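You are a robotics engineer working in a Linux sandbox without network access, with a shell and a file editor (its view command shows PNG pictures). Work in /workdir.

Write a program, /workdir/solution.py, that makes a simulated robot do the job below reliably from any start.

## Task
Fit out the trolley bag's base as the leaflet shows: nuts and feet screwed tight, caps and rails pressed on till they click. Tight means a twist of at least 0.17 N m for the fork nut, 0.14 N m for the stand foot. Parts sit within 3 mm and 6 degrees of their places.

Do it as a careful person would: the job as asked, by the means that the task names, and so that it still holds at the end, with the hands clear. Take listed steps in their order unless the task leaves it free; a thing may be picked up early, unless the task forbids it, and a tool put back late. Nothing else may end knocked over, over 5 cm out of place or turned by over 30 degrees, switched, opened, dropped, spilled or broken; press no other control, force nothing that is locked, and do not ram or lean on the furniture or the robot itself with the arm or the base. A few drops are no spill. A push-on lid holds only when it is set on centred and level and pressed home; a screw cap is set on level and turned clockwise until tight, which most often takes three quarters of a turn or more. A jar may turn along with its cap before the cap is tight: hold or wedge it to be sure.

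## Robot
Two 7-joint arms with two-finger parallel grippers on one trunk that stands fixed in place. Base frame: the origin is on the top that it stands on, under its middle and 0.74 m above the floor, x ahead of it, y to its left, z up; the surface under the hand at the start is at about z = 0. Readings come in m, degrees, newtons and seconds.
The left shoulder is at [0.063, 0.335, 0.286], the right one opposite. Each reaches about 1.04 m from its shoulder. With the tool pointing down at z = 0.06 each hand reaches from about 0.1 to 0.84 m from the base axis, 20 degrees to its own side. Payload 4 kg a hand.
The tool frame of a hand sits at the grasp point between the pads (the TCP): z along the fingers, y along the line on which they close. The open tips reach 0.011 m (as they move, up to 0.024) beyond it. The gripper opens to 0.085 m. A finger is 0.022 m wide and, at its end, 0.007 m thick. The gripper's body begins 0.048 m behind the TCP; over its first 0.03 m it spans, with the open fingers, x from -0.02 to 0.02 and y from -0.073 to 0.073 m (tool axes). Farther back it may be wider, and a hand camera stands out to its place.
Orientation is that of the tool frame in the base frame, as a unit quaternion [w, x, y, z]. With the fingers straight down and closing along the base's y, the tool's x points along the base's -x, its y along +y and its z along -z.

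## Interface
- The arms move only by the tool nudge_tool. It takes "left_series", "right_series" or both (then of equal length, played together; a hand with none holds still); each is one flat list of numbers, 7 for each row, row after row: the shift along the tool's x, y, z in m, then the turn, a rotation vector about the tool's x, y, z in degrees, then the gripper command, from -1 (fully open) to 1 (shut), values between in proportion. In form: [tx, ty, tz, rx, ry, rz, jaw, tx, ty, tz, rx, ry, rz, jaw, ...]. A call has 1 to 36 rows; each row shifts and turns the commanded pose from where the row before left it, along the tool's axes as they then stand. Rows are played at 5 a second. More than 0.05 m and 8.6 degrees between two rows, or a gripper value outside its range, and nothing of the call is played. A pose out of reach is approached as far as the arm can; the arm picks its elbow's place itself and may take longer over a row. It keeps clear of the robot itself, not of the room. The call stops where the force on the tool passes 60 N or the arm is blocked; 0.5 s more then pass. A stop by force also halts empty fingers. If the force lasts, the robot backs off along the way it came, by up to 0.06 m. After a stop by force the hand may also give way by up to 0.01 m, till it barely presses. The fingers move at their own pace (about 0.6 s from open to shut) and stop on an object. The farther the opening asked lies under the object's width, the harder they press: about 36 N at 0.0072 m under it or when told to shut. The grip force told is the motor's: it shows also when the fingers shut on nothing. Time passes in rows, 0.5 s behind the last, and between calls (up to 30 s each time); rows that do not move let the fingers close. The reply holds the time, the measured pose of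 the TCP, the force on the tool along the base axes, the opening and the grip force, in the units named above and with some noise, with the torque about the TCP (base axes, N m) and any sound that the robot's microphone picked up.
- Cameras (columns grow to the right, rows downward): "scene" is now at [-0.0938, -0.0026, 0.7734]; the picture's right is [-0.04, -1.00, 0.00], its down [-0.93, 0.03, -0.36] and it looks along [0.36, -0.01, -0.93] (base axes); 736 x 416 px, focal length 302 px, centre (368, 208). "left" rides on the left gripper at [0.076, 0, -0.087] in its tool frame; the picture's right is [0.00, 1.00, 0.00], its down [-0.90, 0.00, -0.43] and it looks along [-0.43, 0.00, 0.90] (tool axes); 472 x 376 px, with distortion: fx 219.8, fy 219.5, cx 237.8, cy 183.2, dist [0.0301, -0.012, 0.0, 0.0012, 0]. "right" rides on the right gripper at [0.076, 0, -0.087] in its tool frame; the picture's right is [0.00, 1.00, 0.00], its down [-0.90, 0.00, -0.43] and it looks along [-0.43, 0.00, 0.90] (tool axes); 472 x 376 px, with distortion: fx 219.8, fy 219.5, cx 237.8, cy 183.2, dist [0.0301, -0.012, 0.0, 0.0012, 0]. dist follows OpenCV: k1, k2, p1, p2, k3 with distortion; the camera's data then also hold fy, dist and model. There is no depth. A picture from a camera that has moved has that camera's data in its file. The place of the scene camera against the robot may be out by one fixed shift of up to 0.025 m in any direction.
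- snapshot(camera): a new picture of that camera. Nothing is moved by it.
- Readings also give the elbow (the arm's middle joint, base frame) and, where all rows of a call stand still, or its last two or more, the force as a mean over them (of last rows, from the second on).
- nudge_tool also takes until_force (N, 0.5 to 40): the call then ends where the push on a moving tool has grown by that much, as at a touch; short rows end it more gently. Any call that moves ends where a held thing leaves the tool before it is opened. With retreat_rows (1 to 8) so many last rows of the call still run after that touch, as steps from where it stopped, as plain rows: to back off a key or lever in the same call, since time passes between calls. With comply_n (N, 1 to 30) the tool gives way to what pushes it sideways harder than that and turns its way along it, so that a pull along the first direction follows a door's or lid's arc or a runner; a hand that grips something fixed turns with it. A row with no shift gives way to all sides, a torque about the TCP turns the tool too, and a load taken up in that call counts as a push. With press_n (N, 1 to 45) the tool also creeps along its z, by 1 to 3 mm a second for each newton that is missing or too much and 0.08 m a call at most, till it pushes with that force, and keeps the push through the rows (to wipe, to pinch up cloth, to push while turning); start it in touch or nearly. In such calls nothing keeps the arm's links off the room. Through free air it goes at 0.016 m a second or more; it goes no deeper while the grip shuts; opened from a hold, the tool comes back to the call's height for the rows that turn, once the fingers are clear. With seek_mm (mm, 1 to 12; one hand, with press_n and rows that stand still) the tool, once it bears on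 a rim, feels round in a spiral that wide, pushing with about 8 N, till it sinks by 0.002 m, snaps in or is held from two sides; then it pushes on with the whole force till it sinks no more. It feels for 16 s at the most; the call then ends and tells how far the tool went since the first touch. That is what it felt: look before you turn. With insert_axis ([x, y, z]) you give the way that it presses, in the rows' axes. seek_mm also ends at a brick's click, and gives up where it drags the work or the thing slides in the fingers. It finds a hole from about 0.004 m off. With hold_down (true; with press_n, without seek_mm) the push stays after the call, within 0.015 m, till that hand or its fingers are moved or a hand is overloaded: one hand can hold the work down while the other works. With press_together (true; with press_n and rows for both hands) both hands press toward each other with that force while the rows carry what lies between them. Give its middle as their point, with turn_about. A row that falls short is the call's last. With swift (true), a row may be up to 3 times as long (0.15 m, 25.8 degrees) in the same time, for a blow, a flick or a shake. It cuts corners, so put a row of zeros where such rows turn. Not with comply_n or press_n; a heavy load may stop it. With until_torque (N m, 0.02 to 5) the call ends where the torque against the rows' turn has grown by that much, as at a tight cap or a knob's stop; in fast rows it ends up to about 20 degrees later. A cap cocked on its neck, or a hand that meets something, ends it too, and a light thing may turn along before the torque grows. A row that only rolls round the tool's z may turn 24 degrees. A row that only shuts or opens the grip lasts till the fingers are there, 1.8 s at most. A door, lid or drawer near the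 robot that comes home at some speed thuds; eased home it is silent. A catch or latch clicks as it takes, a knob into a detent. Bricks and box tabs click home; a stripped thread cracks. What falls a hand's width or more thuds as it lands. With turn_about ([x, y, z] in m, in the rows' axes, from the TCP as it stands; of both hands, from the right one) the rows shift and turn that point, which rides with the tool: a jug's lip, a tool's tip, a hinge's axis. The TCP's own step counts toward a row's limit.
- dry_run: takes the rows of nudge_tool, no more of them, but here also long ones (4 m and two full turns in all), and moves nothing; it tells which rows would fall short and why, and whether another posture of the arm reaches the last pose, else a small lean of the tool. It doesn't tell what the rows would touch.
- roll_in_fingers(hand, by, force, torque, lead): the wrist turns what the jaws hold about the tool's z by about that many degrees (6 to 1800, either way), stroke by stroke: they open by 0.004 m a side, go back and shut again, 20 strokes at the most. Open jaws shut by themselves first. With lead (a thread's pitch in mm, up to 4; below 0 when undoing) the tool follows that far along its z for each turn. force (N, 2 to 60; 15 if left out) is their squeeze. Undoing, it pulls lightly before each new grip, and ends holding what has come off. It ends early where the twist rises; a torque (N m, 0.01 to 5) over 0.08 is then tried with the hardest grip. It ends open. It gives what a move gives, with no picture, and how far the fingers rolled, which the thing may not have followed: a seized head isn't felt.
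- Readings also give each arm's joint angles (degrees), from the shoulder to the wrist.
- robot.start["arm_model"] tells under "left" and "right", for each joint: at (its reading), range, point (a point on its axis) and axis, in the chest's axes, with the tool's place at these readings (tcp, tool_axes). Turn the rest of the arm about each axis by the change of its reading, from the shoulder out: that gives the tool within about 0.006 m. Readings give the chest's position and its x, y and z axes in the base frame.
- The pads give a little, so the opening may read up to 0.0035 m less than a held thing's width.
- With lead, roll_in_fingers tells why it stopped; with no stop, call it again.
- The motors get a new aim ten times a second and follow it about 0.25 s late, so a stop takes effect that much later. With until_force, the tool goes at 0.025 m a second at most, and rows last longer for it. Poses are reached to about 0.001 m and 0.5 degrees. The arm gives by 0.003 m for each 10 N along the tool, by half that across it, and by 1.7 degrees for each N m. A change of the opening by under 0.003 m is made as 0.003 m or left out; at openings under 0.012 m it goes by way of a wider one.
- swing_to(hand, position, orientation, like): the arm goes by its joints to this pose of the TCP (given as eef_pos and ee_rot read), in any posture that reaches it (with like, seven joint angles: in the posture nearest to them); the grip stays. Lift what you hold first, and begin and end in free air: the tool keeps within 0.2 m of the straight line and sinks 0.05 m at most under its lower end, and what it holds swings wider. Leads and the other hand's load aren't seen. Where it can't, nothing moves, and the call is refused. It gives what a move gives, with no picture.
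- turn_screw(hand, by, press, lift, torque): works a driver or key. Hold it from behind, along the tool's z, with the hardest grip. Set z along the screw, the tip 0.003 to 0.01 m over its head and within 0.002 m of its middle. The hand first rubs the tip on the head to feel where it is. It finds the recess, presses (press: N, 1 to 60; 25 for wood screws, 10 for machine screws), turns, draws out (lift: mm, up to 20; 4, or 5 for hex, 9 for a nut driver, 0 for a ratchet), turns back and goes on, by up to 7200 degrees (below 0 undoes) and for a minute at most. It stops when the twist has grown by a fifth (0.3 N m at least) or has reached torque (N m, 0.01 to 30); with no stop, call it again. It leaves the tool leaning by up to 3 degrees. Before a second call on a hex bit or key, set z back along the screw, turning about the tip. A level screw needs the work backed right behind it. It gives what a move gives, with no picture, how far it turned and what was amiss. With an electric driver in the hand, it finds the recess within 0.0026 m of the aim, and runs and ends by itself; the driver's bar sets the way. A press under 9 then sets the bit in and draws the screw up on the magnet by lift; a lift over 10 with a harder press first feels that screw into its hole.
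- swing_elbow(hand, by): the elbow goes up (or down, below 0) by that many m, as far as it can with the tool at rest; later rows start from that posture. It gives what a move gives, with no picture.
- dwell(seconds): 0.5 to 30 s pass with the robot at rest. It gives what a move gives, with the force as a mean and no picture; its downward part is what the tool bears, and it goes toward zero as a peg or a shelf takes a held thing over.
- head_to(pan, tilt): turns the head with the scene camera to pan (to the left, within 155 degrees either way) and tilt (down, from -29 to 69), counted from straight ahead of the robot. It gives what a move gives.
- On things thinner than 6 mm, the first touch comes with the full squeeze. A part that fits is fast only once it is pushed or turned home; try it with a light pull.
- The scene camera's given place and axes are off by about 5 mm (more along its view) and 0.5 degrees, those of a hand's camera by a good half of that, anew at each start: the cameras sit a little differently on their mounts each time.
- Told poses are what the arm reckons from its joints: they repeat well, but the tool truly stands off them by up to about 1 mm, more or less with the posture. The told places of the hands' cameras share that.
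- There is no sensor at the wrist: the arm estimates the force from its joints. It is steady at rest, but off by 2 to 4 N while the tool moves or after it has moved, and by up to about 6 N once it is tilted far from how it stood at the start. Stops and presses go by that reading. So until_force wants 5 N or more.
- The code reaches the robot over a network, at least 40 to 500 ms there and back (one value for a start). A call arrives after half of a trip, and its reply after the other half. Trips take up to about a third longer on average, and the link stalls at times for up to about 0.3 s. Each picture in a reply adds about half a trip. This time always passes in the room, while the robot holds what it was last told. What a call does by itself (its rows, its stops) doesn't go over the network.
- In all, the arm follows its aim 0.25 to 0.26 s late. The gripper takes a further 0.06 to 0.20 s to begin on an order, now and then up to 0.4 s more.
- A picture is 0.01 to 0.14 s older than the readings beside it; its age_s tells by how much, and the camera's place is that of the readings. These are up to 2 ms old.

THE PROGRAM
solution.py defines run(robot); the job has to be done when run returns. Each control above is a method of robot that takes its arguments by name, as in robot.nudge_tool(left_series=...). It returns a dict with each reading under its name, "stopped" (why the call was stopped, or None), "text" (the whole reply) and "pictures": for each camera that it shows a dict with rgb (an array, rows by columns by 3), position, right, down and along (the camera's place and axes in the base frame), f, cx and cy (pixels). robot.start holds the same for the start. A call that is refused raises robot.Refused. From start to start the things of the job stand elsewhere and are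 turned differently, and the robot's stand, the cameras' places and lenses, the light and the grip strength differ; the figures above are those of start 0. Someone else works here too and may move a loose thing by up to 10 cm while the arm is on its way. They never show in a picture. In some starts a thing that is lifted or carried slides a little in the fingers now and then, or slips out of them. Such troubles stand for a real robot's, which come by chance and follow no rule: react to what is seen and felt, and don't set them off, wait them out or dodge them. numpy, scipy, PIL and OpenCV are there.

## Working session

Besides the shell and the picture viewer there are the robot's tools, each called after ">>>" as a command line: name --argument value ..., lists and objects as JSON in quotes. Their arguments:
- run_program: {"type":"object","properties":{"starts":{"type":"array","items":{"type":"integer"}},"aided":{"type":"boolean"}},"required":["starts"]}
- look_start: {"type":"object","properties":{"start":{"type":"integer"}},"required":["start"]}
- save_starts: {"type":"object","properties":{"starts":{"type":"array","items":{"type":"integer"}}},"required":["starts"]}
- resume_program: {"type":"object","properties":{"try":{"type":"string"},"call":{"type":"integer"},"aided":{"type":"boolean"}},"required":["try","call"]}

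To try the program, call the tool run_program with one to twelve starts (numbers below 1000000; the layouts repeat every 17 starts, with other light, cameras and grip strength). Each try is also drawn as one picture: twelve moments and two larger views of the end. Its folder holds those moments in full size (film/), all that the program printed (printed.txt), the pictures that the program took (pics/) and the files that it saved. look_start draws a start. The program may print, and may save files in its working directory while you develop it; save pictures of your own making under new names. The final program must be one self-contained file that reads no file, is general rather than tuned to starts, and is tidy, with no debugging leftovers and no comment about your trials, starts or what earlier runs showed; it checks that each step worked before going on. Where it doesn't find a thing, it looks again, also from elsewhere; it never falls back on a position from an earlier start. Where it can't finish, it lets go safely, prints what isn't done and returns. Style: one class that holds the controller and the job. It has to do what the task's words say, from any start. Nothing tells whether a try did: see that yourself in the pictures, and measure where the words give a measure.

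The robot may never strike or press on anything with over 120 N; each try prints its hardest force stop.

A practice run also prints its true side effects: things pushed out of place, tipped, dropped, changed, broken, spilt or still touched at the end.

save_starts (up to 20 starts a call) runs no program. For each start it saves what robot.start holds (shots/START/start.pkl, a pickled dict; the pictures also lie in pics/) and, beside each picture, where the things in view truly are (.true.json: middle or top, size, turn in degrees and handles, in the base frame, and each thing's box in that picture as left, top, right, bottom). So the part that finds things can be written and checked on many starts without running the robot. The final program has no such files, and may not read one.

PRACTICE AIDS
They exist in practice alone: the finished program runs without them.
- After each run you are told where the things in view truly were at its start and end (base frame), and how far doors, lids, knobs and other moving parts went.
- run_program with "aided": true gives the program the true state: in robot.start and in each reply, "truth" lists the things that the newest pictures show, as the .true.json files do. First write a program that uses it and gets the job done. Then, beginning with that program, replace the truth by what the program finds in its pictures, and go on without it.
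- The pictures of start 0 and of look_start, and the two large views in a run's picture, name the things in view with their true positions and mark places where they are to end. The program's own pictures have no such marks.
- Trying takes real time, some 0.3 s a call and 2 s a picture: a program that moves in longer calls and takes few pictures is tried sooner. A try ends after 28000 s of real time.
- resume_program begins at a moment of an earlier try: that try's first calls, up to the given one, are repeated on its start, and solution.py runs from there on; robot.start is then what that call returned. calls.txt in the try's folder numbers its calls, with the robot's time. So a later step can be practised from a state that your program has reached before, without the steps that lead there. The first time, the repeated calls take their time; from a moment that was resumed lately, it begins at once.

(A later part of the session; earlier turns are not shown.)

View /workdir/v/a.png

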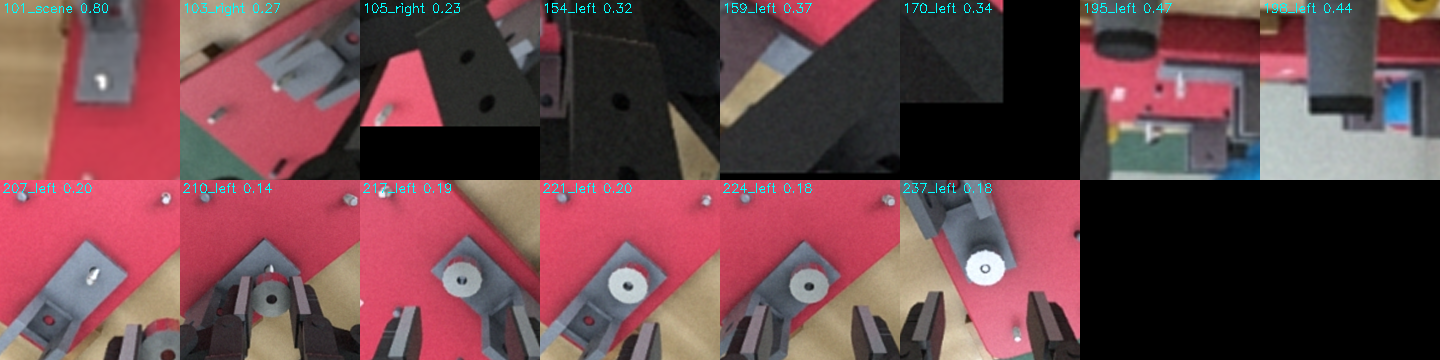

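```bash
cd /workdir && ls && ls src && cmp solution.py final_026.py && echo same && wc -l src/*.py
```

```text
__pycache__
bad.py
bench.sh
data
dev
ed.py
final_025.py
final_026.py
lay.py
lg.sh
mk.sh
mont.py
ms.py
pics
res.sh
runs
shots
solution.py
src
src_020
src_021
src_022
src_023
src_024
start0
tab.py
tb.py
ts.py
v
a_head.py
b_shape.py
c_vision.py
d_arm.py
e_kit.py
f_find.py
g_job.py
h_see.py
i_plan.py
j_fit.py
z_run.py
same
   117 src/a_head.py
   110 src/b_shape.py
   148 src/c_vision.py
    79 src/d_arm.py
   154 src/e_kit.py
   372 src/f_find.py
   302 src/g_job.py
   332 src/h_see.py
   175 src/i_plan.py
   374 src/j_fit.py
     3 src/z_run.py
  2166 total
```

```bash
cd /workdir && cat src/e_kit.py src/g_job.py
```

```text
# ---------------------------------------------------------------- the kit, in mm

def make_kind(name, colours, pieces, rings, rests, pinches, twins=(), round_=False, count=2, crease=50):
    """A kind of part. Rests are the directions in it that may point down; the first is that of its place.

    A pinch is a cost, a closing direction, the point between the pads, the width there, and how far the tips may pass
    that point, best first. Twins are turns that leave the part as it was; a round part also keeps under any spin.
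    """
    grasps = []
    for cost, closing, point, width, depths in pinches:
        leans = [0] if round_ and closing[2] else np.arange(0, 360, 7.5)
        for (lesser, depth), lean in itertools.product(enumerate(depths), leans):
            along = turn(closing, lean)[:3, :3] @ (-X if closing[2] else -Z)
            for side in (1,) if round_ else (1, -1):
                axes = np.c_[np.cross(side * closing, along), side * closing, along]
                pose = pose_of(np.array(point) * MM + along * (depth * MM - tip_reach(width * MM)), axes)
                grasps.append(Bag(pose=pose, width=width * MM, cost=cost + 0.6 * lesser))
    spins = [turn(Z, angle) for angle in (range(0, 360, 15) if round_ else (0,))]
    return Bag(name=name, colours=colours, shape=make_shape(pieces, rings, crease=crease), skin=skin(pieces, 4),
               rests=unit(rests), grasps=grasps, round=round_, count=count,
               twins=np.array([twin @ spin for twin in (np.eye(4), *twins) for spin in spins]))


def on_both_sides(*pieces, axis=1):
    return [piece * np.where(np.arange(3) == axis, side, 1) for piece in pieces for side in (1, -1)]


FORK = make_kind(
    "wheel fork", "grey",
    pieces=[box(-47, 47, -19, 19, 0, 5), *on_both_sides(box(6, 40, 11.6, 19, 5, 47)),
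            box(6, 9, -11.6, 11.6, 5, 9.3), box(37, 40, -11.6, 11.6, 5, 9.3)],
    rings=[ring((-33, 0, 5), Z, 3.6), ring((23, 0, 5), Z, 4.6), ring((-33, 0, 0), -Z, 3.6), ring((23, 0, 0), -Z, 4.6),
           *(ring((23, side * y, 35.6), side * facing * Y, 4.5)
             for y, facing in ((19, 1), (11.6, -1)) for side in (1, -1))],
    rests=[-Z, Y, -Y, Z, (0.99, 0, 0.15), (-0.62, 0, 0.78)],
    pinches=[(0, Y, (23, 0, 30), 38, (10, 2)), (1, X, (23, 15.3, 32), 34, (8, 2)), (1, X, (23, -15.3, 32), 34, (8, 2)),
             (5, Z, (23, 0, 23.5), 47, (2,)), (6, Y, (0, 0, 2.5), 38, (8,))])
NUT = make_kind(
    "fork nut", "shiny", round_=True,
    pieces=[lathe([(12.5, -4), (12.5, 8)]), lathe([(7.5, -8), (7.5, -4)])],
    rings=[ring((0, 0, side * 8), side * Z, 2.8) for side in (1, -1)],
    rests=[-Z, X, Z, (0.75, 0, -0.66)],
    pinches=[(0, Y, (0, 0, 2), 25, (6, 3, 0)), (3, Y, (0, 0, -4), 25, (3,)), (3, Y, (0, 0, 8), 25, (3,)),
             (5, Z, (0, 0, 0), 16, (4, 0, -3))])
WHEEL = make_kind(
    "wheel", "dark", round_=True, twins=[turn(X, 180)],
    pieces=[lathe([(23, -10.5), (27, -7.2), (28, 0), (27, 7.2), (23, 10.5)], sides=40)],
    rings=[ring((0, 0, side * 10.5), side * Z, radius) for side in (1, -1) for radius in (4.2, 19.2)],
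    rests=[X, -Z],
    pinches=[(0, Z, (0, 0, 0), 21, (-15,)), (1, Y, (0, 0, 0), 56, (4,))])
PIN = make_kind(
    "axle pin", "shiny", round_=True,
    pieces=[lathe([(7, -14), (7.8, -13), (7.8, 0)]), lathe([(3.95, 0), (3.95, 47.3), (2.4, 48.8)], sides=20)],
    rings=[],
    rests=[X, (0.996, 0, 0.09), -Z],
    pinches=[(0, Y, (0, 0, -13.5), 16, (5, 3)), (4, Y, (0, 0, 16), 8, (3,)), (5, Z, (0, 0, 17.4), 63, (3,))])
AXLE_CAP = make_kind(
    "axle cap", "yellow", round_=True,
    pieces=[lathe([(9, 0), (8.8, 15.8)])],
    rings=[ring((0, 0, 0), -Z, 4.2), band(10.5, 8.9)],
    rests=[X, -Z, Z],
    pinches=[(0, Y, (0, 0, 14), 18, (2.7,)), (1, Y, (0, 0, 8), 18, (4, 0)), (5, Z, (0, 0, 8), 16, (4, 0, -3))])
FOOT = make_kind(
    "stand foot", "grey", round_=True,
    pieces=[lathe([(17, 0), (14, 62)])],
    rings=[ring((0, 0, 0), -Z, 3), band(56, 14.3)],
    rests=[-Z, (1, 0, 0.048), Z],
    pinches=[(0, Y, (0, 0, 40), 31, (12, 5)), (1, Y, (0, 0, 24), 32, (6,)), (5, Z, (0, 0, 31), 62, (6, 0))])
RAIL = make_kind(
    "skid rail", "dark", twins=[turn(Z, 180)], crease=30,
    pieces=[np.vstack([box(-46, 46, -9, 9, 0, 8.4), box(-35.8, 35.8, -8.6, 8.6, 17, 17)])],
    rings=[ring((side * 35, 0, 0), -Z, 3.2) for side in (1, -1)],
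    rests=[-Z, Y, Z],
    pinches=[(0, Y, (0, 0, 8.5), 18, (5, 2, -1, -4)), (1, Y, (15, 0, 8.5), 18, (4,)), (2, Z, (0, 0, 8.5), 17, (-4,))])
HANDLE = make_kind(
    "grab handle", "dark", twins=[turn(Z, 180)], count=1,
    pieces=[box(-60, 60, -11, 11, 0, 5), rounded_box(33, 9.6, 2, [(1, 23.5), (0, 24.5), (0, 32), (1.6, 33.7)]),
            *on_both_sides(box(25, 33, -8.3, 8.3, 5, 23.5), axis=0)],
    rings=[ring((side * 48, 0, z), facing * Z, 3.6) for side in (1, -1) for z, facing in ((5, 1), (0, -1))],
    rests=[-Z, (0, 1, 0.04), Z],
    pinches=[(0, Y, (0, 0, 28), 19.6, (10, 5)), (1, X, (0, 0, 24), 66, (6, 2)), (5, Z, (0, 0, 17), 34, (3,)),
             (6, Z, (20, 0, 17), 34, (3,)), (6, Y, (0, 0, 2.5), 22, (4,))])
HANDLE_CAP = make_kind(
    "handle cap", "shiny", round_=True,
    pieces=[lathe([(8.4, 0), (8.3, 13.9)])],
    rings=[ring((0, 0, 0), -Z, 3), band(9.7, 8.4)],
    rests=[-Z, X, Z],
    pinches=[(0, Y, (0, 0, 7), 17, (4.5, 2.5)), (1, Y, (0, 0, 9), 17, (1.5, 0)), (3, Y, (0, 0, 1), 17, (3,)),
             (3, Y, (0, 0, 13), 17, (3,)), (5, Z, (0, 0, 7), 14, (4, 0, -3))])
KINDS = (FORK, NUT, WHEEL, PIN, AXLE_CAP, FOOT, RAIL, HANDLE, HANDLE_CAP)
# Turns about a part's x after which it looks much the same.
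LOOKALIKES = {NUT: (180,), FOOT: (180,), RAIL: (90, 180, 270)}

# The pan's frame lies in the middle of its top, with x towards the leaflet; the bench is given in that frame.
PAN_TOP, BOARD_TOP = 37 * MM, 8.8 * MM
PAN = make_shape([rounded_box(95, 140, 16, [(0, -28), (0, -3), (0.9, -0.9), (3, 0)])], spacing=5)
STUDS = make_shape([lathe([(3, 0), (3, height - 0.8), (2.2, height)], x, side * y, 16) for side in (1, -1)
                    for x, y, height in ((-66, 108, 11), (-66, 48, 14), (-2, 42, 7.3), (68, 42, 7.3), (6, 108, 21))])
FITTED_PAN = make_shape(PAN.pieces + STUDS.pieces, spacing=3)
BOARD = make_shape([box(-116, 212, -380, 380, -37, -28.2)], spacing=10)
TABLE = make_shape([box(-900, 900, -1500, 1500, -300, -37)], spacing=1000)
HOLDERS = make_shape(on_both_sides(box(-106, -55, 100, 151, -28, -8), box(55, 106, 100, 151, -28, -8),
                                   box(-34, -12, 303, 317, -28, -18), box(24, 37, 269, 301, -28, -13),
                                   box(145, 151, 152, 178, -28, -22), box(179, 185, 152, 178, -28, -22),
                                   box(58, 66, 104, 112, 0, 5)), spacing=10)
LETTERING = make_shape([box(-35, -25, -28, 28, 0, 0.1), box(-112, -99, 273, 368, -28.2, -28.1)], spacing=100)
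# Room that is left to the leaflet, the wall and whatever else stands round the work.
BACKDROP = make_shape([np.vstack([box(231, 500, -285, 285, -37, -37), box(383, 500, -285, 285, 245, 245)]),
                       box(410, 500, -1200, 1200, -37, 1000), box(208, 500, -1200, -408, -37, 75),
                       box(-130, 130, -1200, -640, -37, 30), box(100, 500, 700, 1200, -37, 150)], spacing=100)
WORK_AREA = box(-340, 400, -620, 620, 0, 0)
# How a part lies if it is in its cradle on the board.
CRADLES = [(kind, shift(x * MM, side * y * MM, z * MM) @ turn(X, side * 90)) for side in (1, -1)
           for kind, x, y, z in ((WHEEL, 165, 165, 0), (PIN, 30.5, 305, -10.2), (AXLE_CAP, -23, 318, -11))]
# Flat places on the pan and the board: for setting a part down, and for touching a held one down.
SPARE_PLACES = MM * np.array([(x, 0, 0) for x in (33, -20, 62, 150)] + [
    (x, side * y, 0) for side in (1, -1)
    for x, y in ((180, 70), (-85, 215), (20, 215), (130, 250), (165, 350), (90, 350), (-70, 350))])
GAUGE_PLACES = MM * np.array([(33, y, 0) for y in (-35, 0, 35)] + [(-25, y, 0) for y in (-15, 15)])

# The leaflet's steps: the part, its place on the left, how far out along its way it is still free, how near it must
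# come to have caught on, and the part that it goes on.
STEPS = ((FORK, (39, 108, 0), 24, 2.8, None),
         (NUT, (6, 108, 14), 18, 11, FORK),
         (WHEEL, (62, 108, 35), 43, 4, FORK),
         (PIN, (62, 127, 35), 53, 4, WHEEL),
         (AXLE_CAP, (62, 88.5, 35), 15, 4, PIN),
         (FOOT, (-66, 108, 0), 14, 7.5, None),
         (RAIL, (33, 42, 0), 10, 5.5, None),
         (HANDLE, (-66, 0, 0), 17, 3, None),
         (HANDLE_CAP, (-66, 48, 6), 11, 10, HANDLE))


def make_slots():
    """The places of all parts in the leaflet's order. A slot is filled once its part is in it, and done once fast."""
    slots = []
    for kind, (x, y, z), free, caught, host in STEPS:
        for side in (1, -1)[:kind.count]:
            spin = turn(X, side * 90) if kind in (WHEEL, PIN, AXLE_CAP) else turn(Z, 90 * (kind is HANDLE))
            hosts = [slot for slot in slots if slot.kind is host and (slot.side == side or host.count == 1)]
            slots.append(Bag(kind=kind, side=side, pose=shift(x * MM, side * y * MM, z * MM) @ spin,
                             way={PIN: -side * Y, AXLE_CAP: side * Y}.get(kind, -Z), free=free * MM, caught=caught * MM,
                             hosts=hosts + (hosts[0].hosts if hosts else []),
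                             filled=False, done=False, tries=0, idle_runs=0))
    return slots


@functools.lru_cache(4)
def assembly(slots, pan=True):
    """The parts in these slots as one shape, with or without the pan."""
    pieces = [carry(slot.pose, piece) for slot in slots for piece in slot.kind.shape.pieces]
    return make_shape(FITTED_PAN.pieces + pieces, spacing=3) if pan else make_shape(pieces)


# ---------------------------------------------------------------- the controller and the job

OPEN = 0.085
TRAVEL_HEIGHT = 0.125  # above everything on the bench
APPROACH = 0.055  # the last stretch to a grasp, along the fingers
MAX_LEAN = 58
ROOMY = 0.024  # a gap to the robot or the furniture beyond which an arm isn't cramped
SHOVE = 0.04
TOUCH = 6  # newtons
TIGHT = {NUT: 0.25, FOOT: 0.2}  # newton metres
MAX_TRIES = 20
MAX_BUMPS = 3
CAMERA = pose_of((0.0763, 0, -0.0866), np.array([[0, 1, 0], [-0.9028, 0, -0.4301], [-0.4301, 0, 0.9028]]).T)
MAST = [(np.array(a), np.array(b), radius) for a, b, radius in (
    ((0, 0, 0), (0, 0, 0.05), 0.055),
    ((0.045, 0, 0.125), (-0.08, 0, 0.1), 0.047),
    ((0, 0, 0.13), (-0.17, 0, 0.7), 0.04))]
# Where to try round an aim that misses, and how far apart for the parts that go in level.
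SPIRAL = np.array([(math.sin(2.4 * k), math.cos(2.4 * k)) for k in range(12)]) * np.arange(12)[:, None] ** 0.5 * MM
STRIDES = {PIN: (1.1, 0.6), AXLE_CAP: (0.3, 0.3)}
# A grid over the bench, for keeping track of where a part may still lie unseen.
CELLS = np.mgrid[-0.33:0.24:0.02, -0.61:0.62:0.02, 0:1].T[0]


class Stuck(Exception):
    """A step that didn't work."""


class Fitter:
    """Drives the robot through the job, and keeps what is known of the pan, the slots and the loose parts."""

    def __init__(self, robot):
        self.robot = robot
        self.state = dict(robot.start)
        self.arms = {hand: make_arm(robot.start["arm_model"][hand], robot.start["chest position"]) for hand in HANDS}
        self.jaws = dict.fromkeys(HANDS, OPEN)
        self.aims = {hand: self.tool(hand) for hand in HANDS}
        self.parked = set()
        self.resting = {hand: self.links(hand, self.ranked_postures(hand, self.park_pose(hand))[0][1])
                        for hand in HANDS}
        self.mounts = {camera: np.eye(4) for camera in (*HANDS, "scene")}
        self.offsets = {hand: (self.tool(hand) @ CAMERA)[:3, 3] - robot.start["pictures"][hand]["position"]
                        for hand in HANDS}
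        self.pan = self.room = None
        self.slots = make_slots()
        self.parts = []
        self.unseen = np.ones(CELLS.shape[:2])
        self.held = None
        self.clicks = self.bumps = 0
        self.failures = []

    # ------------------------------------------------------------ talking to the robot

    def call(self, control, **arguments):
        """Works a control, keeps the readings, and minds clicks, hard stops and a part that slips away."""
        try:
            reply = getattr(self.robot, control)(**arguments)
        except self.robot.Refused as refusal:
            raise Stuck(str(refusal)) from None
        self.state.update(reply)
        self.clicks += bool(re.search(r"heard:.*(snap|click)", reply["text"]))
        self.bumps += bool(re.search("passed its limit|was blocked", reply["stopped"] or ""))
        if self.held and self.width(self.held.hand) < max(0.002, self.held.width - 0.008):
            self.lose()
        return reply

    def lose(self):
        held, self.held = self.held, None
        self.aims[held.hand] = self.tool(held.hand)
        self.suspect(self.tool(held.hand)[:3, 3])
        raise Stuck(f"the {held.kind.name} slipped out of the fingers")

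    def tool(self, hand):
        axes = Rotation.from_quat(np.roll(self.state[hand + "_ee_rot"], -1)).as_matrix()
        return pose_of(self.state[hand + "_eef_pos"], axes)

    def joints(self, hand):
        return np.array(self.state[hand + "_joint angles"])

    def width(self, hand):
        return self.state[hand + "_gripper_width"]

    def note_aim(self, hand, pose):
        """Notes where the arm is told to be. It lands a little off each time, so one reading only nudges that."""
        tool = self.tool(hand)
        distance, angle = apart(pose, tool)
        self.aims[hand] = twisted(pose, 0.15 * twist_between(pose, tool)) if distance < 3 * MM and angle < 2 else tool

    def play(self, hand, rows, **options):
        """Plays rows of a shift, a turn and an opening."""
        self.parked.discard(hand)
        for first in range(0, len(rows), 36):
            batch = np.array(rows[first:first + 36], float)
            self.jaws[hand] = batch[-1, 6]
            batch[:, 6] = np.clip(1 - 2 * batch[:, 6] / OPEN, -1, 1)
            reply = self.call("nudge_tool", **{hand + "_series": batch.ravel().tolist()}, **options)
            if reply["stopped"]:
                break
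        return reply

    def slide(self, hand, goal, step=0.025, opening=None, **options):
        """Moves in a straight line; returns why it stopped short, if it did."""
        start = self.aims[hand]
        change = inverse(start) @ goal
        spin = rotation_vector(change)
        count = max(1, math.ceil(max(np.linalg.norm(change[:3, 3]) / step, np.degrees(np.linalg.norm(spin)) / 8)))
        opening = self.jaws[hand] if opening is None else opening
        rows = [[*rotation(-spin * k / count) @ change[:3, 3] / count, *np.degrees(spin) / count, opening]
                for k in range(count)]
        stopped = self.play(hand, rows, **options)["stopped"]
        way = twist_between(start, goal)
        got = twist_between(start, self.tool(hand))[:3] @ way[:3] / (way[:3] @ way[:3] + 1e-12)
        self.note_aim(hand, twisted(start, way * got) if stopped else goal)
        return stopped

    def feel(self, hand, goal, step=0.005):
        """Moves in a straight line till something is touched; returns how far short of the goal it ends."""
        way = unit(goal[:3, 3] - self.aims[hand][:3, 3])
        self.slide(hand, goal, step, until_force=TOUCH)
        return (goal[:3, 3] - self.tool(hand)[:3, 3]) @ way

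    def press(self, hand, force):
        """Pushes along the fingers with that force, with the grip shut."""
        self.play(hand, [[0] * 7] * 5, press_n=force)
        self.aims[hand] = self.aims[hand] @ shift(z=(inverse(self.aims[hand]) @ self.tool(hand))[2, 3])

    def grip(self, hand, opening):
        return self.play(hand, [[0] * 6 + [opening]])

    # ------------------------------------------------------------ what is in the way

    def things(self, but=None):
        """The shapes and poses of the loose and the mounted parts."""
        return ([(part.kind.shape, part.pose) for part in self.parts if part is not but]
                + [(slot.kind.shape, self.pan @ slot.pose) for slot in self.slots if slot.filled and slot is not but])

    def obstacles(self, but=None):
        bench = () if self.pan is None else (TABLE, PAN, STUDS, BOARD, HOLDERS)
        return [(shape, self.pan) for shape in bench] + self.things(but)

    def links(self, hand, joints):
        """The arm as capsules from its foot to its finger tips."""
        tool, (shoulder, elbow, wrist) = forward(self.arms[hand], joints)
        return [(shoulder * (1, 1, 0), shoulder, 0.055), (shoulder, elbow, 0.062), (elbow, wrist, 0.05),
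                (wrist, carry(tool, -0.15 * Z), 0.045), (carry(tool, (0.015, 0, -0.13)), carry(tool, -0.04 * Z), 0.085)]

    def has_room(self, points, obstacles, gap):
        """Whether the points keep that far from all the obstacles."""
        points = points[points[:, 2] < TRAVEL_HEIGHT + gap]
        if not len(points):
            return True
        low, high = points.min(0), points.max(0)
        for shape, pose in obstacles:
            middle = carry(pose, shape.middle)
            near = np.linalg.norm(middle - middle.clip(low, high)) < shape.radius + gap
            if near and gap_to(shape, pose, points, gap) < gap:
                return False
        return True

    def hand_has_room(self, tool, opening, obstacles, gap, back=0.0):
        """Whether the hand keeps that gap at the pose, and on its way there from farther back."""
        model, way = hand_model(round(opening / MM)), np.arange(0, back + MM, APPROACH / 3)[:, None, None] * Z
        return all(self.has_room(carry(tool, (points - way).reshape(-1, 3)), obstacles, gap + spare)
                   for points, spare in ((model.fingers, 0), (model.body, 0.003)))

    def arm_gap(self, hand, joints, other_links, body):
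        """How much nearer the arm and these points of its hand might come to the robot itself or the furniture."""
        def furniture(points, least):
            return 1 if self.room is None else gap_to(BACKDROP, self.room, points, least + ROOMY) - least

        own = self.links(hand, joints)
        gaps = [along_segment(a, b, body).min() - radius for a, b, radius in MAST + other_links + own[:2]]
        gaps.append(furniture(body, 0.004))
        for index, (start, end, thickness) in enumerate(own[1:4]):
            spine, others = np.linspace(start, end, 8), MAST + other_links + own[:1] * (index == 2)
            gaps += [spine[:, 2].min() - thickness - (0.05 if index == 2 else 0.11), furniture(spine, 0.06)]
            gaps += [along_segment(a, b, spine).min() - radius - thickness for a, b, radius in others]
        return min(gaps)

    def ranked_postures(self, hand, tool, start=None):
        """(cost, joints) of the postures that reach the pose, easiest first; the way from `start` counts too."""
        arm, swivels = self.arms[hand], np.arange(-60.0, 61, 15)
        joints = postures(arm, tool, swivels)
        spare = np.minimum(joints - arm.limits[:, 0], arm.limits[:, 1] - joints)
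        rolls = np.abs(joints[:, [2, 4]])
        cost = (np.resize(np.abs(swivels), len(joints)) / 15 + (rolls / 60 + np.maximum(0, rolls - 110) / 4).sum(1)
                + (np.maximum(0, (20, 20, 20, 8, 20, 15, 20) - spare) / 4).sum(1) + 5 * (joints[:, 5] < 10))
        if start is not None:
            cost += np.abs(joints - start).max(1, initial=0) / 40
        return [(cost[k], joints[k]) for k in np.argsort(cost) if spare[k].min() > 1.5]

    def posture(self, hand, tool, opening, start=None, within=360):
        """The easiest posture for the pose that keeps clear, or None."""
        model = hand_model(round(opening / MM))
        body = carry(tool, np.vstack([model.body, model.fingers[::8]]))
        for cost, joints in self.ranked_postures(hand, tool, start)[:3]:
            if start is None or np.abs(joints - start).max() < within:
                gap = self.arm_gap(hand, joints, self.resting[other_hand(hand)], body)
                if gap > 0:
                    return Bag(cost=cost, joints=joints, cramped=12 * max(0, 1 - gap / ROOMY) ** 2)
        return None

    def outline(self, hand):
        """Points on the hand and what it holds, in the tool frame."""
        model = hand_model(round(self.width(hand) / MM))
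        load = [carry(self.held.in_hand, self.held.kind.skin)] if self.held and self.held.hand == hand else []
        return np.vstack([model.body, model.fingers[::4], *load])

    # ------------------------------------------------------------ getting about

    def raised(self, hand, tool, height=TRAVEL_HEIGHT):
        """The pose raised till the hand and its load are above that height."""
        return moved(tool, Z * max(0, height - carry(tool, self.outline(hand))[:, 2].min()))

    def swing_is_clear(self, hand, start, end):
        """Whether the arm can turn its joints from start to end, where it may be as cramped as it is at either."""
        points, other = self.outline(hand), other_hand(hand)
        other_links, obstacles = self.links(other, self.joints(other)), self.obstacles()

        def cloud(joints):
            return carry(forward(self.arms[hand], joints)[0], points)

        least = min(0.008, *(self.arm_gap(hand, joints, other_links, cloud(joints)) - 0.004 for joints in (start, end)))
        for joints in np.linspace(start, end, 2 + int(np.abs(end - start).max() / 5))[1:]:
            body = cloud(joints)
            if (body[:, 2].min() < 0.09 or not self.has_room(body, obstacles, 0.015)
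                    or self.arm_gap(hand, joints, other_links, body) < least):
                return False
        return True

    def swings(self, hand, start, goal, like=None):
        """Yields the postures at the pose to which the way is clear, of those like the given one."""
        for _, joints in self.ranked_postures(hand, goal, start if like is None else like)[:5]:
            if (like is None or np.abs(joints - like).max() < 100) and self.swing_is_clear(hand, start, joints):
                yield joints

    def swing(self, hand, goal, like=None):
        """Swings to the pose if there is a clear way; returns whether it got there."""
        for joints in self.swings(hand, self.joints(hand), goal, like):
            self.parked.discard(hand)
            held = self.held
            try:
                self.call("swing_to", hand=hand, position=goal[:3, 3].tolist(), like=joints.tolist(),
                          orientation=np.roll(Rotation.from_matrix(goal[:3, :3]).as_quat(), 1).tolist())
            except Stuck:
                if held is not self.held:
                    raise
                continue
            self.note_aim(hand, goal)
            return self.is_at(hand, goal)
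        return False

    def is_at(self, hand, pose, within=0.004):
        return apart(self.tool(hand), pose)[0] < within

    def lift(self, hand, height=TRAVEL_HEIGHT):
        """Raises the hand, drawing it in if the arm is at full stretch, or back along the fingers if it is cramped."""
        for _ in range(2):
            above = self.raised(hand, self.aims[hand], height)
            inward = unit((self.arms[hand].shoulder - above[:3, 3]) * (1, 1, 0))
            lifted = next((pose for pose in (moved(above, inward * way) for way in (0, 0.02, 0.05))
                           if self.ranked_postures(hand, pose)), None)
            if lifted is None or self.is_at(hand, above):
                return
            self.slide(hand, lifted)
            if not self.is_at(hand, lifted, 0.015):
                self.slide(hand, self.aims[hand] @ shift(z=-APPROACH))

    def travel(self, hand, goal, like=None, make_way=True):
        """Lifts the hand clear, takes it over and lets it down to the pose. A load goes higher: it may hang askew."""
        if make_way:
            self.park(other_hand(hand))
        for height in TRAVEL_HEIGHT + np.array([0.03, 0.07, 0, 0.12] if self.held else [0, 0.05, 0.12]):
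            self.lift(hand, height)
            if self.swing(hand, self.raised(hand, goal, height), like):
                break
        else:
            self.detour(hand, goal, like)
        if not self.is_at(hand, goal):
            self.slide(hand, goal)

    def detour(self, hand, goal, like):
        """Swings to above the pose by way of a stop in the open."""
        ends = [self.raised(hand, goal, TRAVEL_HEIGHT + more) for more in (0, 0.05)]
        stops = [shift(x, SIDES[hand] * y, 0.3) @ pointing_down(yaw)
                 for x, y in ((0.42, 0.3), (0.35, 0.05), (0.4, -0.2)) for yaw in (180, 90, -90)]
        for stop in stops:
            onward = [(joints, end) for joints in itertools.islice(self.swings(hand, self.joints(hand), stop), 2)
                      for end in ends if next(self.swings(hand, joints, end, like), None) is not None]
            if onward and self.swing(hand, stop, onward[0][0]) and self.swing(hand, onward[0][1], like):
                return
        raise Stuck(f"the {hand} hand finds no clear way")

    def park_pose(self, hand):
        return shift(0.27, SIDES[hand] * 0.58, 0.33) @ pointing_down(SIDES[hand] * -60)

    def park(self, hand):
        if hand not in self.parked:
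            self.travel(hand, self.park_pose(hand), make_way=False)
            self.parked.add(hand)
            self.resting[hand] = self.links(hand, self.joints(hand))
```

```bash
cd /workdir && cat src/i_plan.py
```

```text
    # ------------------------------------------------------------ planning grasps

    def jaw_room(self, tool, width, obstacles, own):
        """How wide the fingers may stand on their way to the pose, as (cost, opening), or None."""
        if not self.hand_has_room(tool, width, obstacles, 0.5 * MM):
            return None
        for cost, margin, gap in ((0, 16, 5), (0.7, 12, 3.5), (1.5, 8, 2.2), (3, 6, 1.2), (5, 4, 0.6)):
            opening = min(OPEN, width + margin * MM)
            if all(self.hand_has_room(moved(tool, Z * lift * MM), opening, obstacles + own, (lift + 0.4) * MM, APPROACH)
                   for lift in (gap, 0)):
                return cost, opening
        return None

    def access(self, hand, options, width, obstacles, own=(), start=None, further=lambda tool: [], load=None):
        """The easiest of the options, (cost, tool pose), at which the hand can come in and grip that width.

        The arm must also get to the `further` poses from there, and a load must have room around it.
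        """
        options = [(cost + 2 * sum(alike(tool, failed) for failed in self.failures), tool) for cost, tool in options]
        ranked = [(cost + effort, cost, tool) for cost, tool in options
                  for effort, _ in self.ranked_postures(hand, tool, start)[:1]]
        best = None
        for least, cost, tool in sorted(ranked, key=lambda entry: entry[0]):
            if best and least >= best.cost:
                break
            if load is not None and not self.has_room(carry(moved(tool, Z * 0.012), load), obstacles, 0.011):
                continue
            jaws = self.jaw_room(tool, width, obstacles, list(own))
            reach = jaws and self.posture(hand, tool, jaws[1], start)
            if not reach:
                continue
            back = tool @ shift(z=-APPROACH)
            above = moved(back, Z * max(0, TRAVEL_HEIGHT + 0.03 - back[2, 3]))
            onward = [moved(tool, Z * TRAVEL_HEIGHT), back, above, *further(tool)]
            reaches = list(itertools.takewhile(
                bool, (self.posture(hand, pose, jaws[1], reach.joints, 95) for pose in onward)))
            if len(reaches) == len(onward):
                cost += jaws[0] + reach.cost + max(other.cramped for other in (reach, *reaches))
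                cost += 4 * (not self.in_sight(hand, reach.joints, tool[:3, 3]))
                if not best or cost < best.cost:
                    best = Bag(cost=cost, hand=hand, tool=tool, opening=jaws[1], joints=reach.joints)
        return best

    def pick_poses(self, part, grasp, near):
        """(cost, tool pose) for taking the part with this grasp; given an earlier pick, only those near it."""
        tools = part.pose @ part.kind.twins @ grasp.pose
        return [(grasp.cost + lean / 12, tool) for lean, tool in zip(lean_of(tools), tools)
                if lean <= MAX_LEAN and (near is None or alike(tool, near.tool))]

    def picking(self, part, hand, grasp, options):
        """The easiest of the options for taking the part."""
        own = [(part.kind.shape, part.pose)]
        return self.access(hand, options, grasp.width, self.obstacles(part), own, self.joints(hand))

    def placing(self, slot, hand, grasp, start=None, lean_limit=1):
        """The easiest way to bring a part so grasped into the slot."""
        def further(tool):
            rolls = (-65, -30, 30, 65) if slot.kind in TIGHT else ()
            return [self.before(slot, tool)] + [tool @ turn(Z, roll) for roll in rolls]

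        tools = self.pan @ slot.pose @ slot.kind.twins @ grasp.pose
        inward = (slot.kind is AXLE_CAP) * (tools[:, :3, 0] @ self.way(slot) < 0)
        options = [(lean / 5 + 6 * hidden, tool) for lean, hidden, tool in zip(lean_of(tools), inward, tools)
                   if lean <= lean_limit + 30 * (slot.kind is WHEEL)]
        return options and self.access(hand, options, grasp.width, self.obstacles(slot), start=start, further=further)

    def way(self, slot):
        return self.pan[:3, :3] @ slot.way

    def before(self, slot, tool):
        """The pose drawn back along the slot's way till the part is free."""
        return moved(tool, -slot.free * self.way(slot))

    def stands(self, kind, grasp, rest):
        """(cost, tool pose) for setting the part down on that rest at the origin, upright or tipped within reason."""
        along = grasp.pose[:3, 2]
        rest = max(kind.twins[:, :3, :3] @ rest, key=lambda down: down @ along)
        full, (most, crest) = angle_between(rest, along), righting(kind, rest, along)
        for lean in sorted({min(full, limit) for limit in (37, 45, 52, MAX_LEAN)}):
            tipped = full - lean
            if tipped > most:
                continue
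            pose = aligning(turn(np.cross(rest, along), tipped)[:3, :3] @ rest if tipped else rest, -Z)
            pose[:3, 3] = -carry(pose, kind.shape.middle)
            part_low = carry(pose, kind.shape.corners)[:, 2].min()
            hand_low = min(carry(pose @ grasp.pose, hand_model(round(grasp.width / MM) + wider).fingers)[:, 2].min()
                           for wider in (0, 4))
            drop = max(0, part_low - hand_low + 0.7 * MM)
            height = carry(pose, kind.skin.mean(0))[2] - part_low + drop
            if drop < 4 * MM and (tipped < 12 or height < crest + 1.5 * MM):
                yield lean / 12 + tipped / 6 + drop / MM, moved(pose @ grasp.pose, Z * (drop - part_low))

    def staging(self, kind, hand, grasp, rest, but=None, start=None):
        """The easiest way to set a part so grasped down on that rest, where both hands can get at it."""
        options = []
        for (cost, stand), place in itertools.product(self.stands(kind, grasp, rest), carry(self.pan, SPARE_PLACES)):
            one_sided = sum(not 0.23 < np.linalg.norm((place - arm.shoulder)[:2]) < 0.68 for arm in self.arms.values())
            place = pose_of((*place[:2], ground_under(self.pan, [place])[0]), self.pan[:3, :3])
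            options += [(cost + 6 * one_sided, place @ turn(Z, yaw) @ stand) for yaw in range(0, 360, 30)]
        return options and self.access(hand, options, grasp.width, self.obstacles(but), start=start,
                                       load=carry(inverse(grasp.pose), kind.skin))

    def plan_direct(self, slot, part, hand, near):
        """Plans that take the part with a grasp that also brings it into the slot."""
        plans = []
        for grasp in part.kind.grasps:
            if (all(grasp.cost + 3 < plan.cost for plan in plans) and (options := self.pick_poses(part, grasp, near))
                    and (place := self.placing(slot, hand, grasp))
                    and (pick := self.picking(part, hand, grasp, options))):
                plans.append(Bag(cost=pick.cost + place.cost, part=part, grasp=grasp, pick=pick, rest=None))
        return plans

    def plan_staged(self, part, hand, rest, near):
        """Plans that take the part only to set it down on that rest."""
        ranked = []
        for grasp in part.kind.grasps:
            options = self.pick_poses(part, grasp, near)
            if options and (costs := [cost for cost, _ in self.stands(part.kind, grasp, rest)]):
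                ranked.append((min(costs) + min(cost for cost, _ in options), grasp, options))
        plans = []
        for least, grasp, options in sorted(ranked, key=lambda entry: entry[0]):
            if (sum(plan.cost < least + 8 for plan in plans) < 2 and len(plans) < 6
                    and (pick := self.picking(part, hand, grasp, options))
                    and (stage := self.staging(part.kind, hand, grasp, rest, part))):
                plans.append(Bag(cost=pick.cost + stage.cost, part=part, grasp=grasp, pick=pick, rest=rest))
        return plans

    def plan(self, slot, earlier=None):
        """How to take a part for the slot: straight there if possible, else to set it down more handily first.

        An earlier plan is only touched up: the hand keeps near where it was to go.
        """
        def cheapest(plans):
            return min(plans, default=None, key=lambda plan: (
                plan.cost + 2 * (other_hand(plan.pick.hand) not in self.parked) + 8 * (plan.part.share < 0.5)))

        def staged(rest):
            return cheapest(plan for part, hand in pairs for plan in self.plan_staged(part, hand, rest, near))

        kind, near = slot.kind, earlier and earlier.pick
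        pairs = [(part, hand) for part in self.parts if part.kind is kind for hand in ([near.hand] if near else HANDS)]
        best = cheapest(plan for part, hand in pairs for plan in self.plan_direct(slot, part, hand, near))
        if earlier:
            return best or (None if earlier.rest is None else staged(earlier.rest))
        if best and best.pick.cost > 9 and (easier := staged(kind.rests[0])) and easier.pick.cost + 5 < best.pick.cost:
            return easier
        return best or next(filter(None, map(staged, kind.rests)), None)

    def plan_shove(self, part):
        """The easiest way to push a part that no grasp gets at along the bench, to where it has more room; or None."""
        points, obstacles = carry(part.pose, part.kind.skin), self.obstacles(part) + [(BACKDROP, self.room)]
        middle, leans = points.mean(0), [np.eye(4)] + [turn(axis, angle) for axis in (X, Y) for angle in (-30, 30)]
        options = []
        for yaw in range(0, 360, 30):
            way, across = turn(Z, yaw)[:3, :2].T
            crowded = sum(not self.has_room(points + way * SHOVE * share + Z * lift * MM, obstacles, (lift - 2) * MM)
                          for share, lift in ((0.25, 3), (0.5, 3), (0.75, 3), (1, 3), (1, 8), (1, 14), (1, 20)))
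            outward = way @ unit(middle - carry(self.pan, 0.05 * X)) * (ground_under(self.pan, [middle])[0] == 0)
            rear = ((points - middle) @ way)[np.abs((points - middle) @ across) < 0.015].min()
            for spin, lean, height in itertools.product(range(0, 360, 90), leans, (0.003, 0.011)):
                tool = pointing_down(yaw + spin) @ lean @ shift(z=-tip_reach(0.008))
                fingers = carry(tool, hand_model(12).fingers)
                front = (fingers[fingers[:, 2] < np.ptp(points[:, 2])] @ way).max()
                tool = moved(tool, middle * (1, 1, 0) + way * (rear - front - 0.004)
                             + Z * (points[:, 2].min() + height - fingers[:, 2].min()))
                blocked = sum(not self.hand_has_room(moved(tool, way * SHOVE * share), 0.012, obstacles, MM)
                              for share in (0.3, 0.6, 0.9, 1.2))
                options.append((4 * (crowded + blocked) + 3 * outward + lean_of(tool) / 10 + height / 0.003, tool, way))
        accesses = [self.access(hand, [option[:2] for option in options], 0, self.obstacles(), start=self.joints(hand))
                    for hand in HANDS]
        best = min(filter(None, accesses), default=None, key=lambda access: access.cost)
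        if best:
            best.part, best.way = part, next(way for _, tool, way in options if tool is best.tool)
        return best
```

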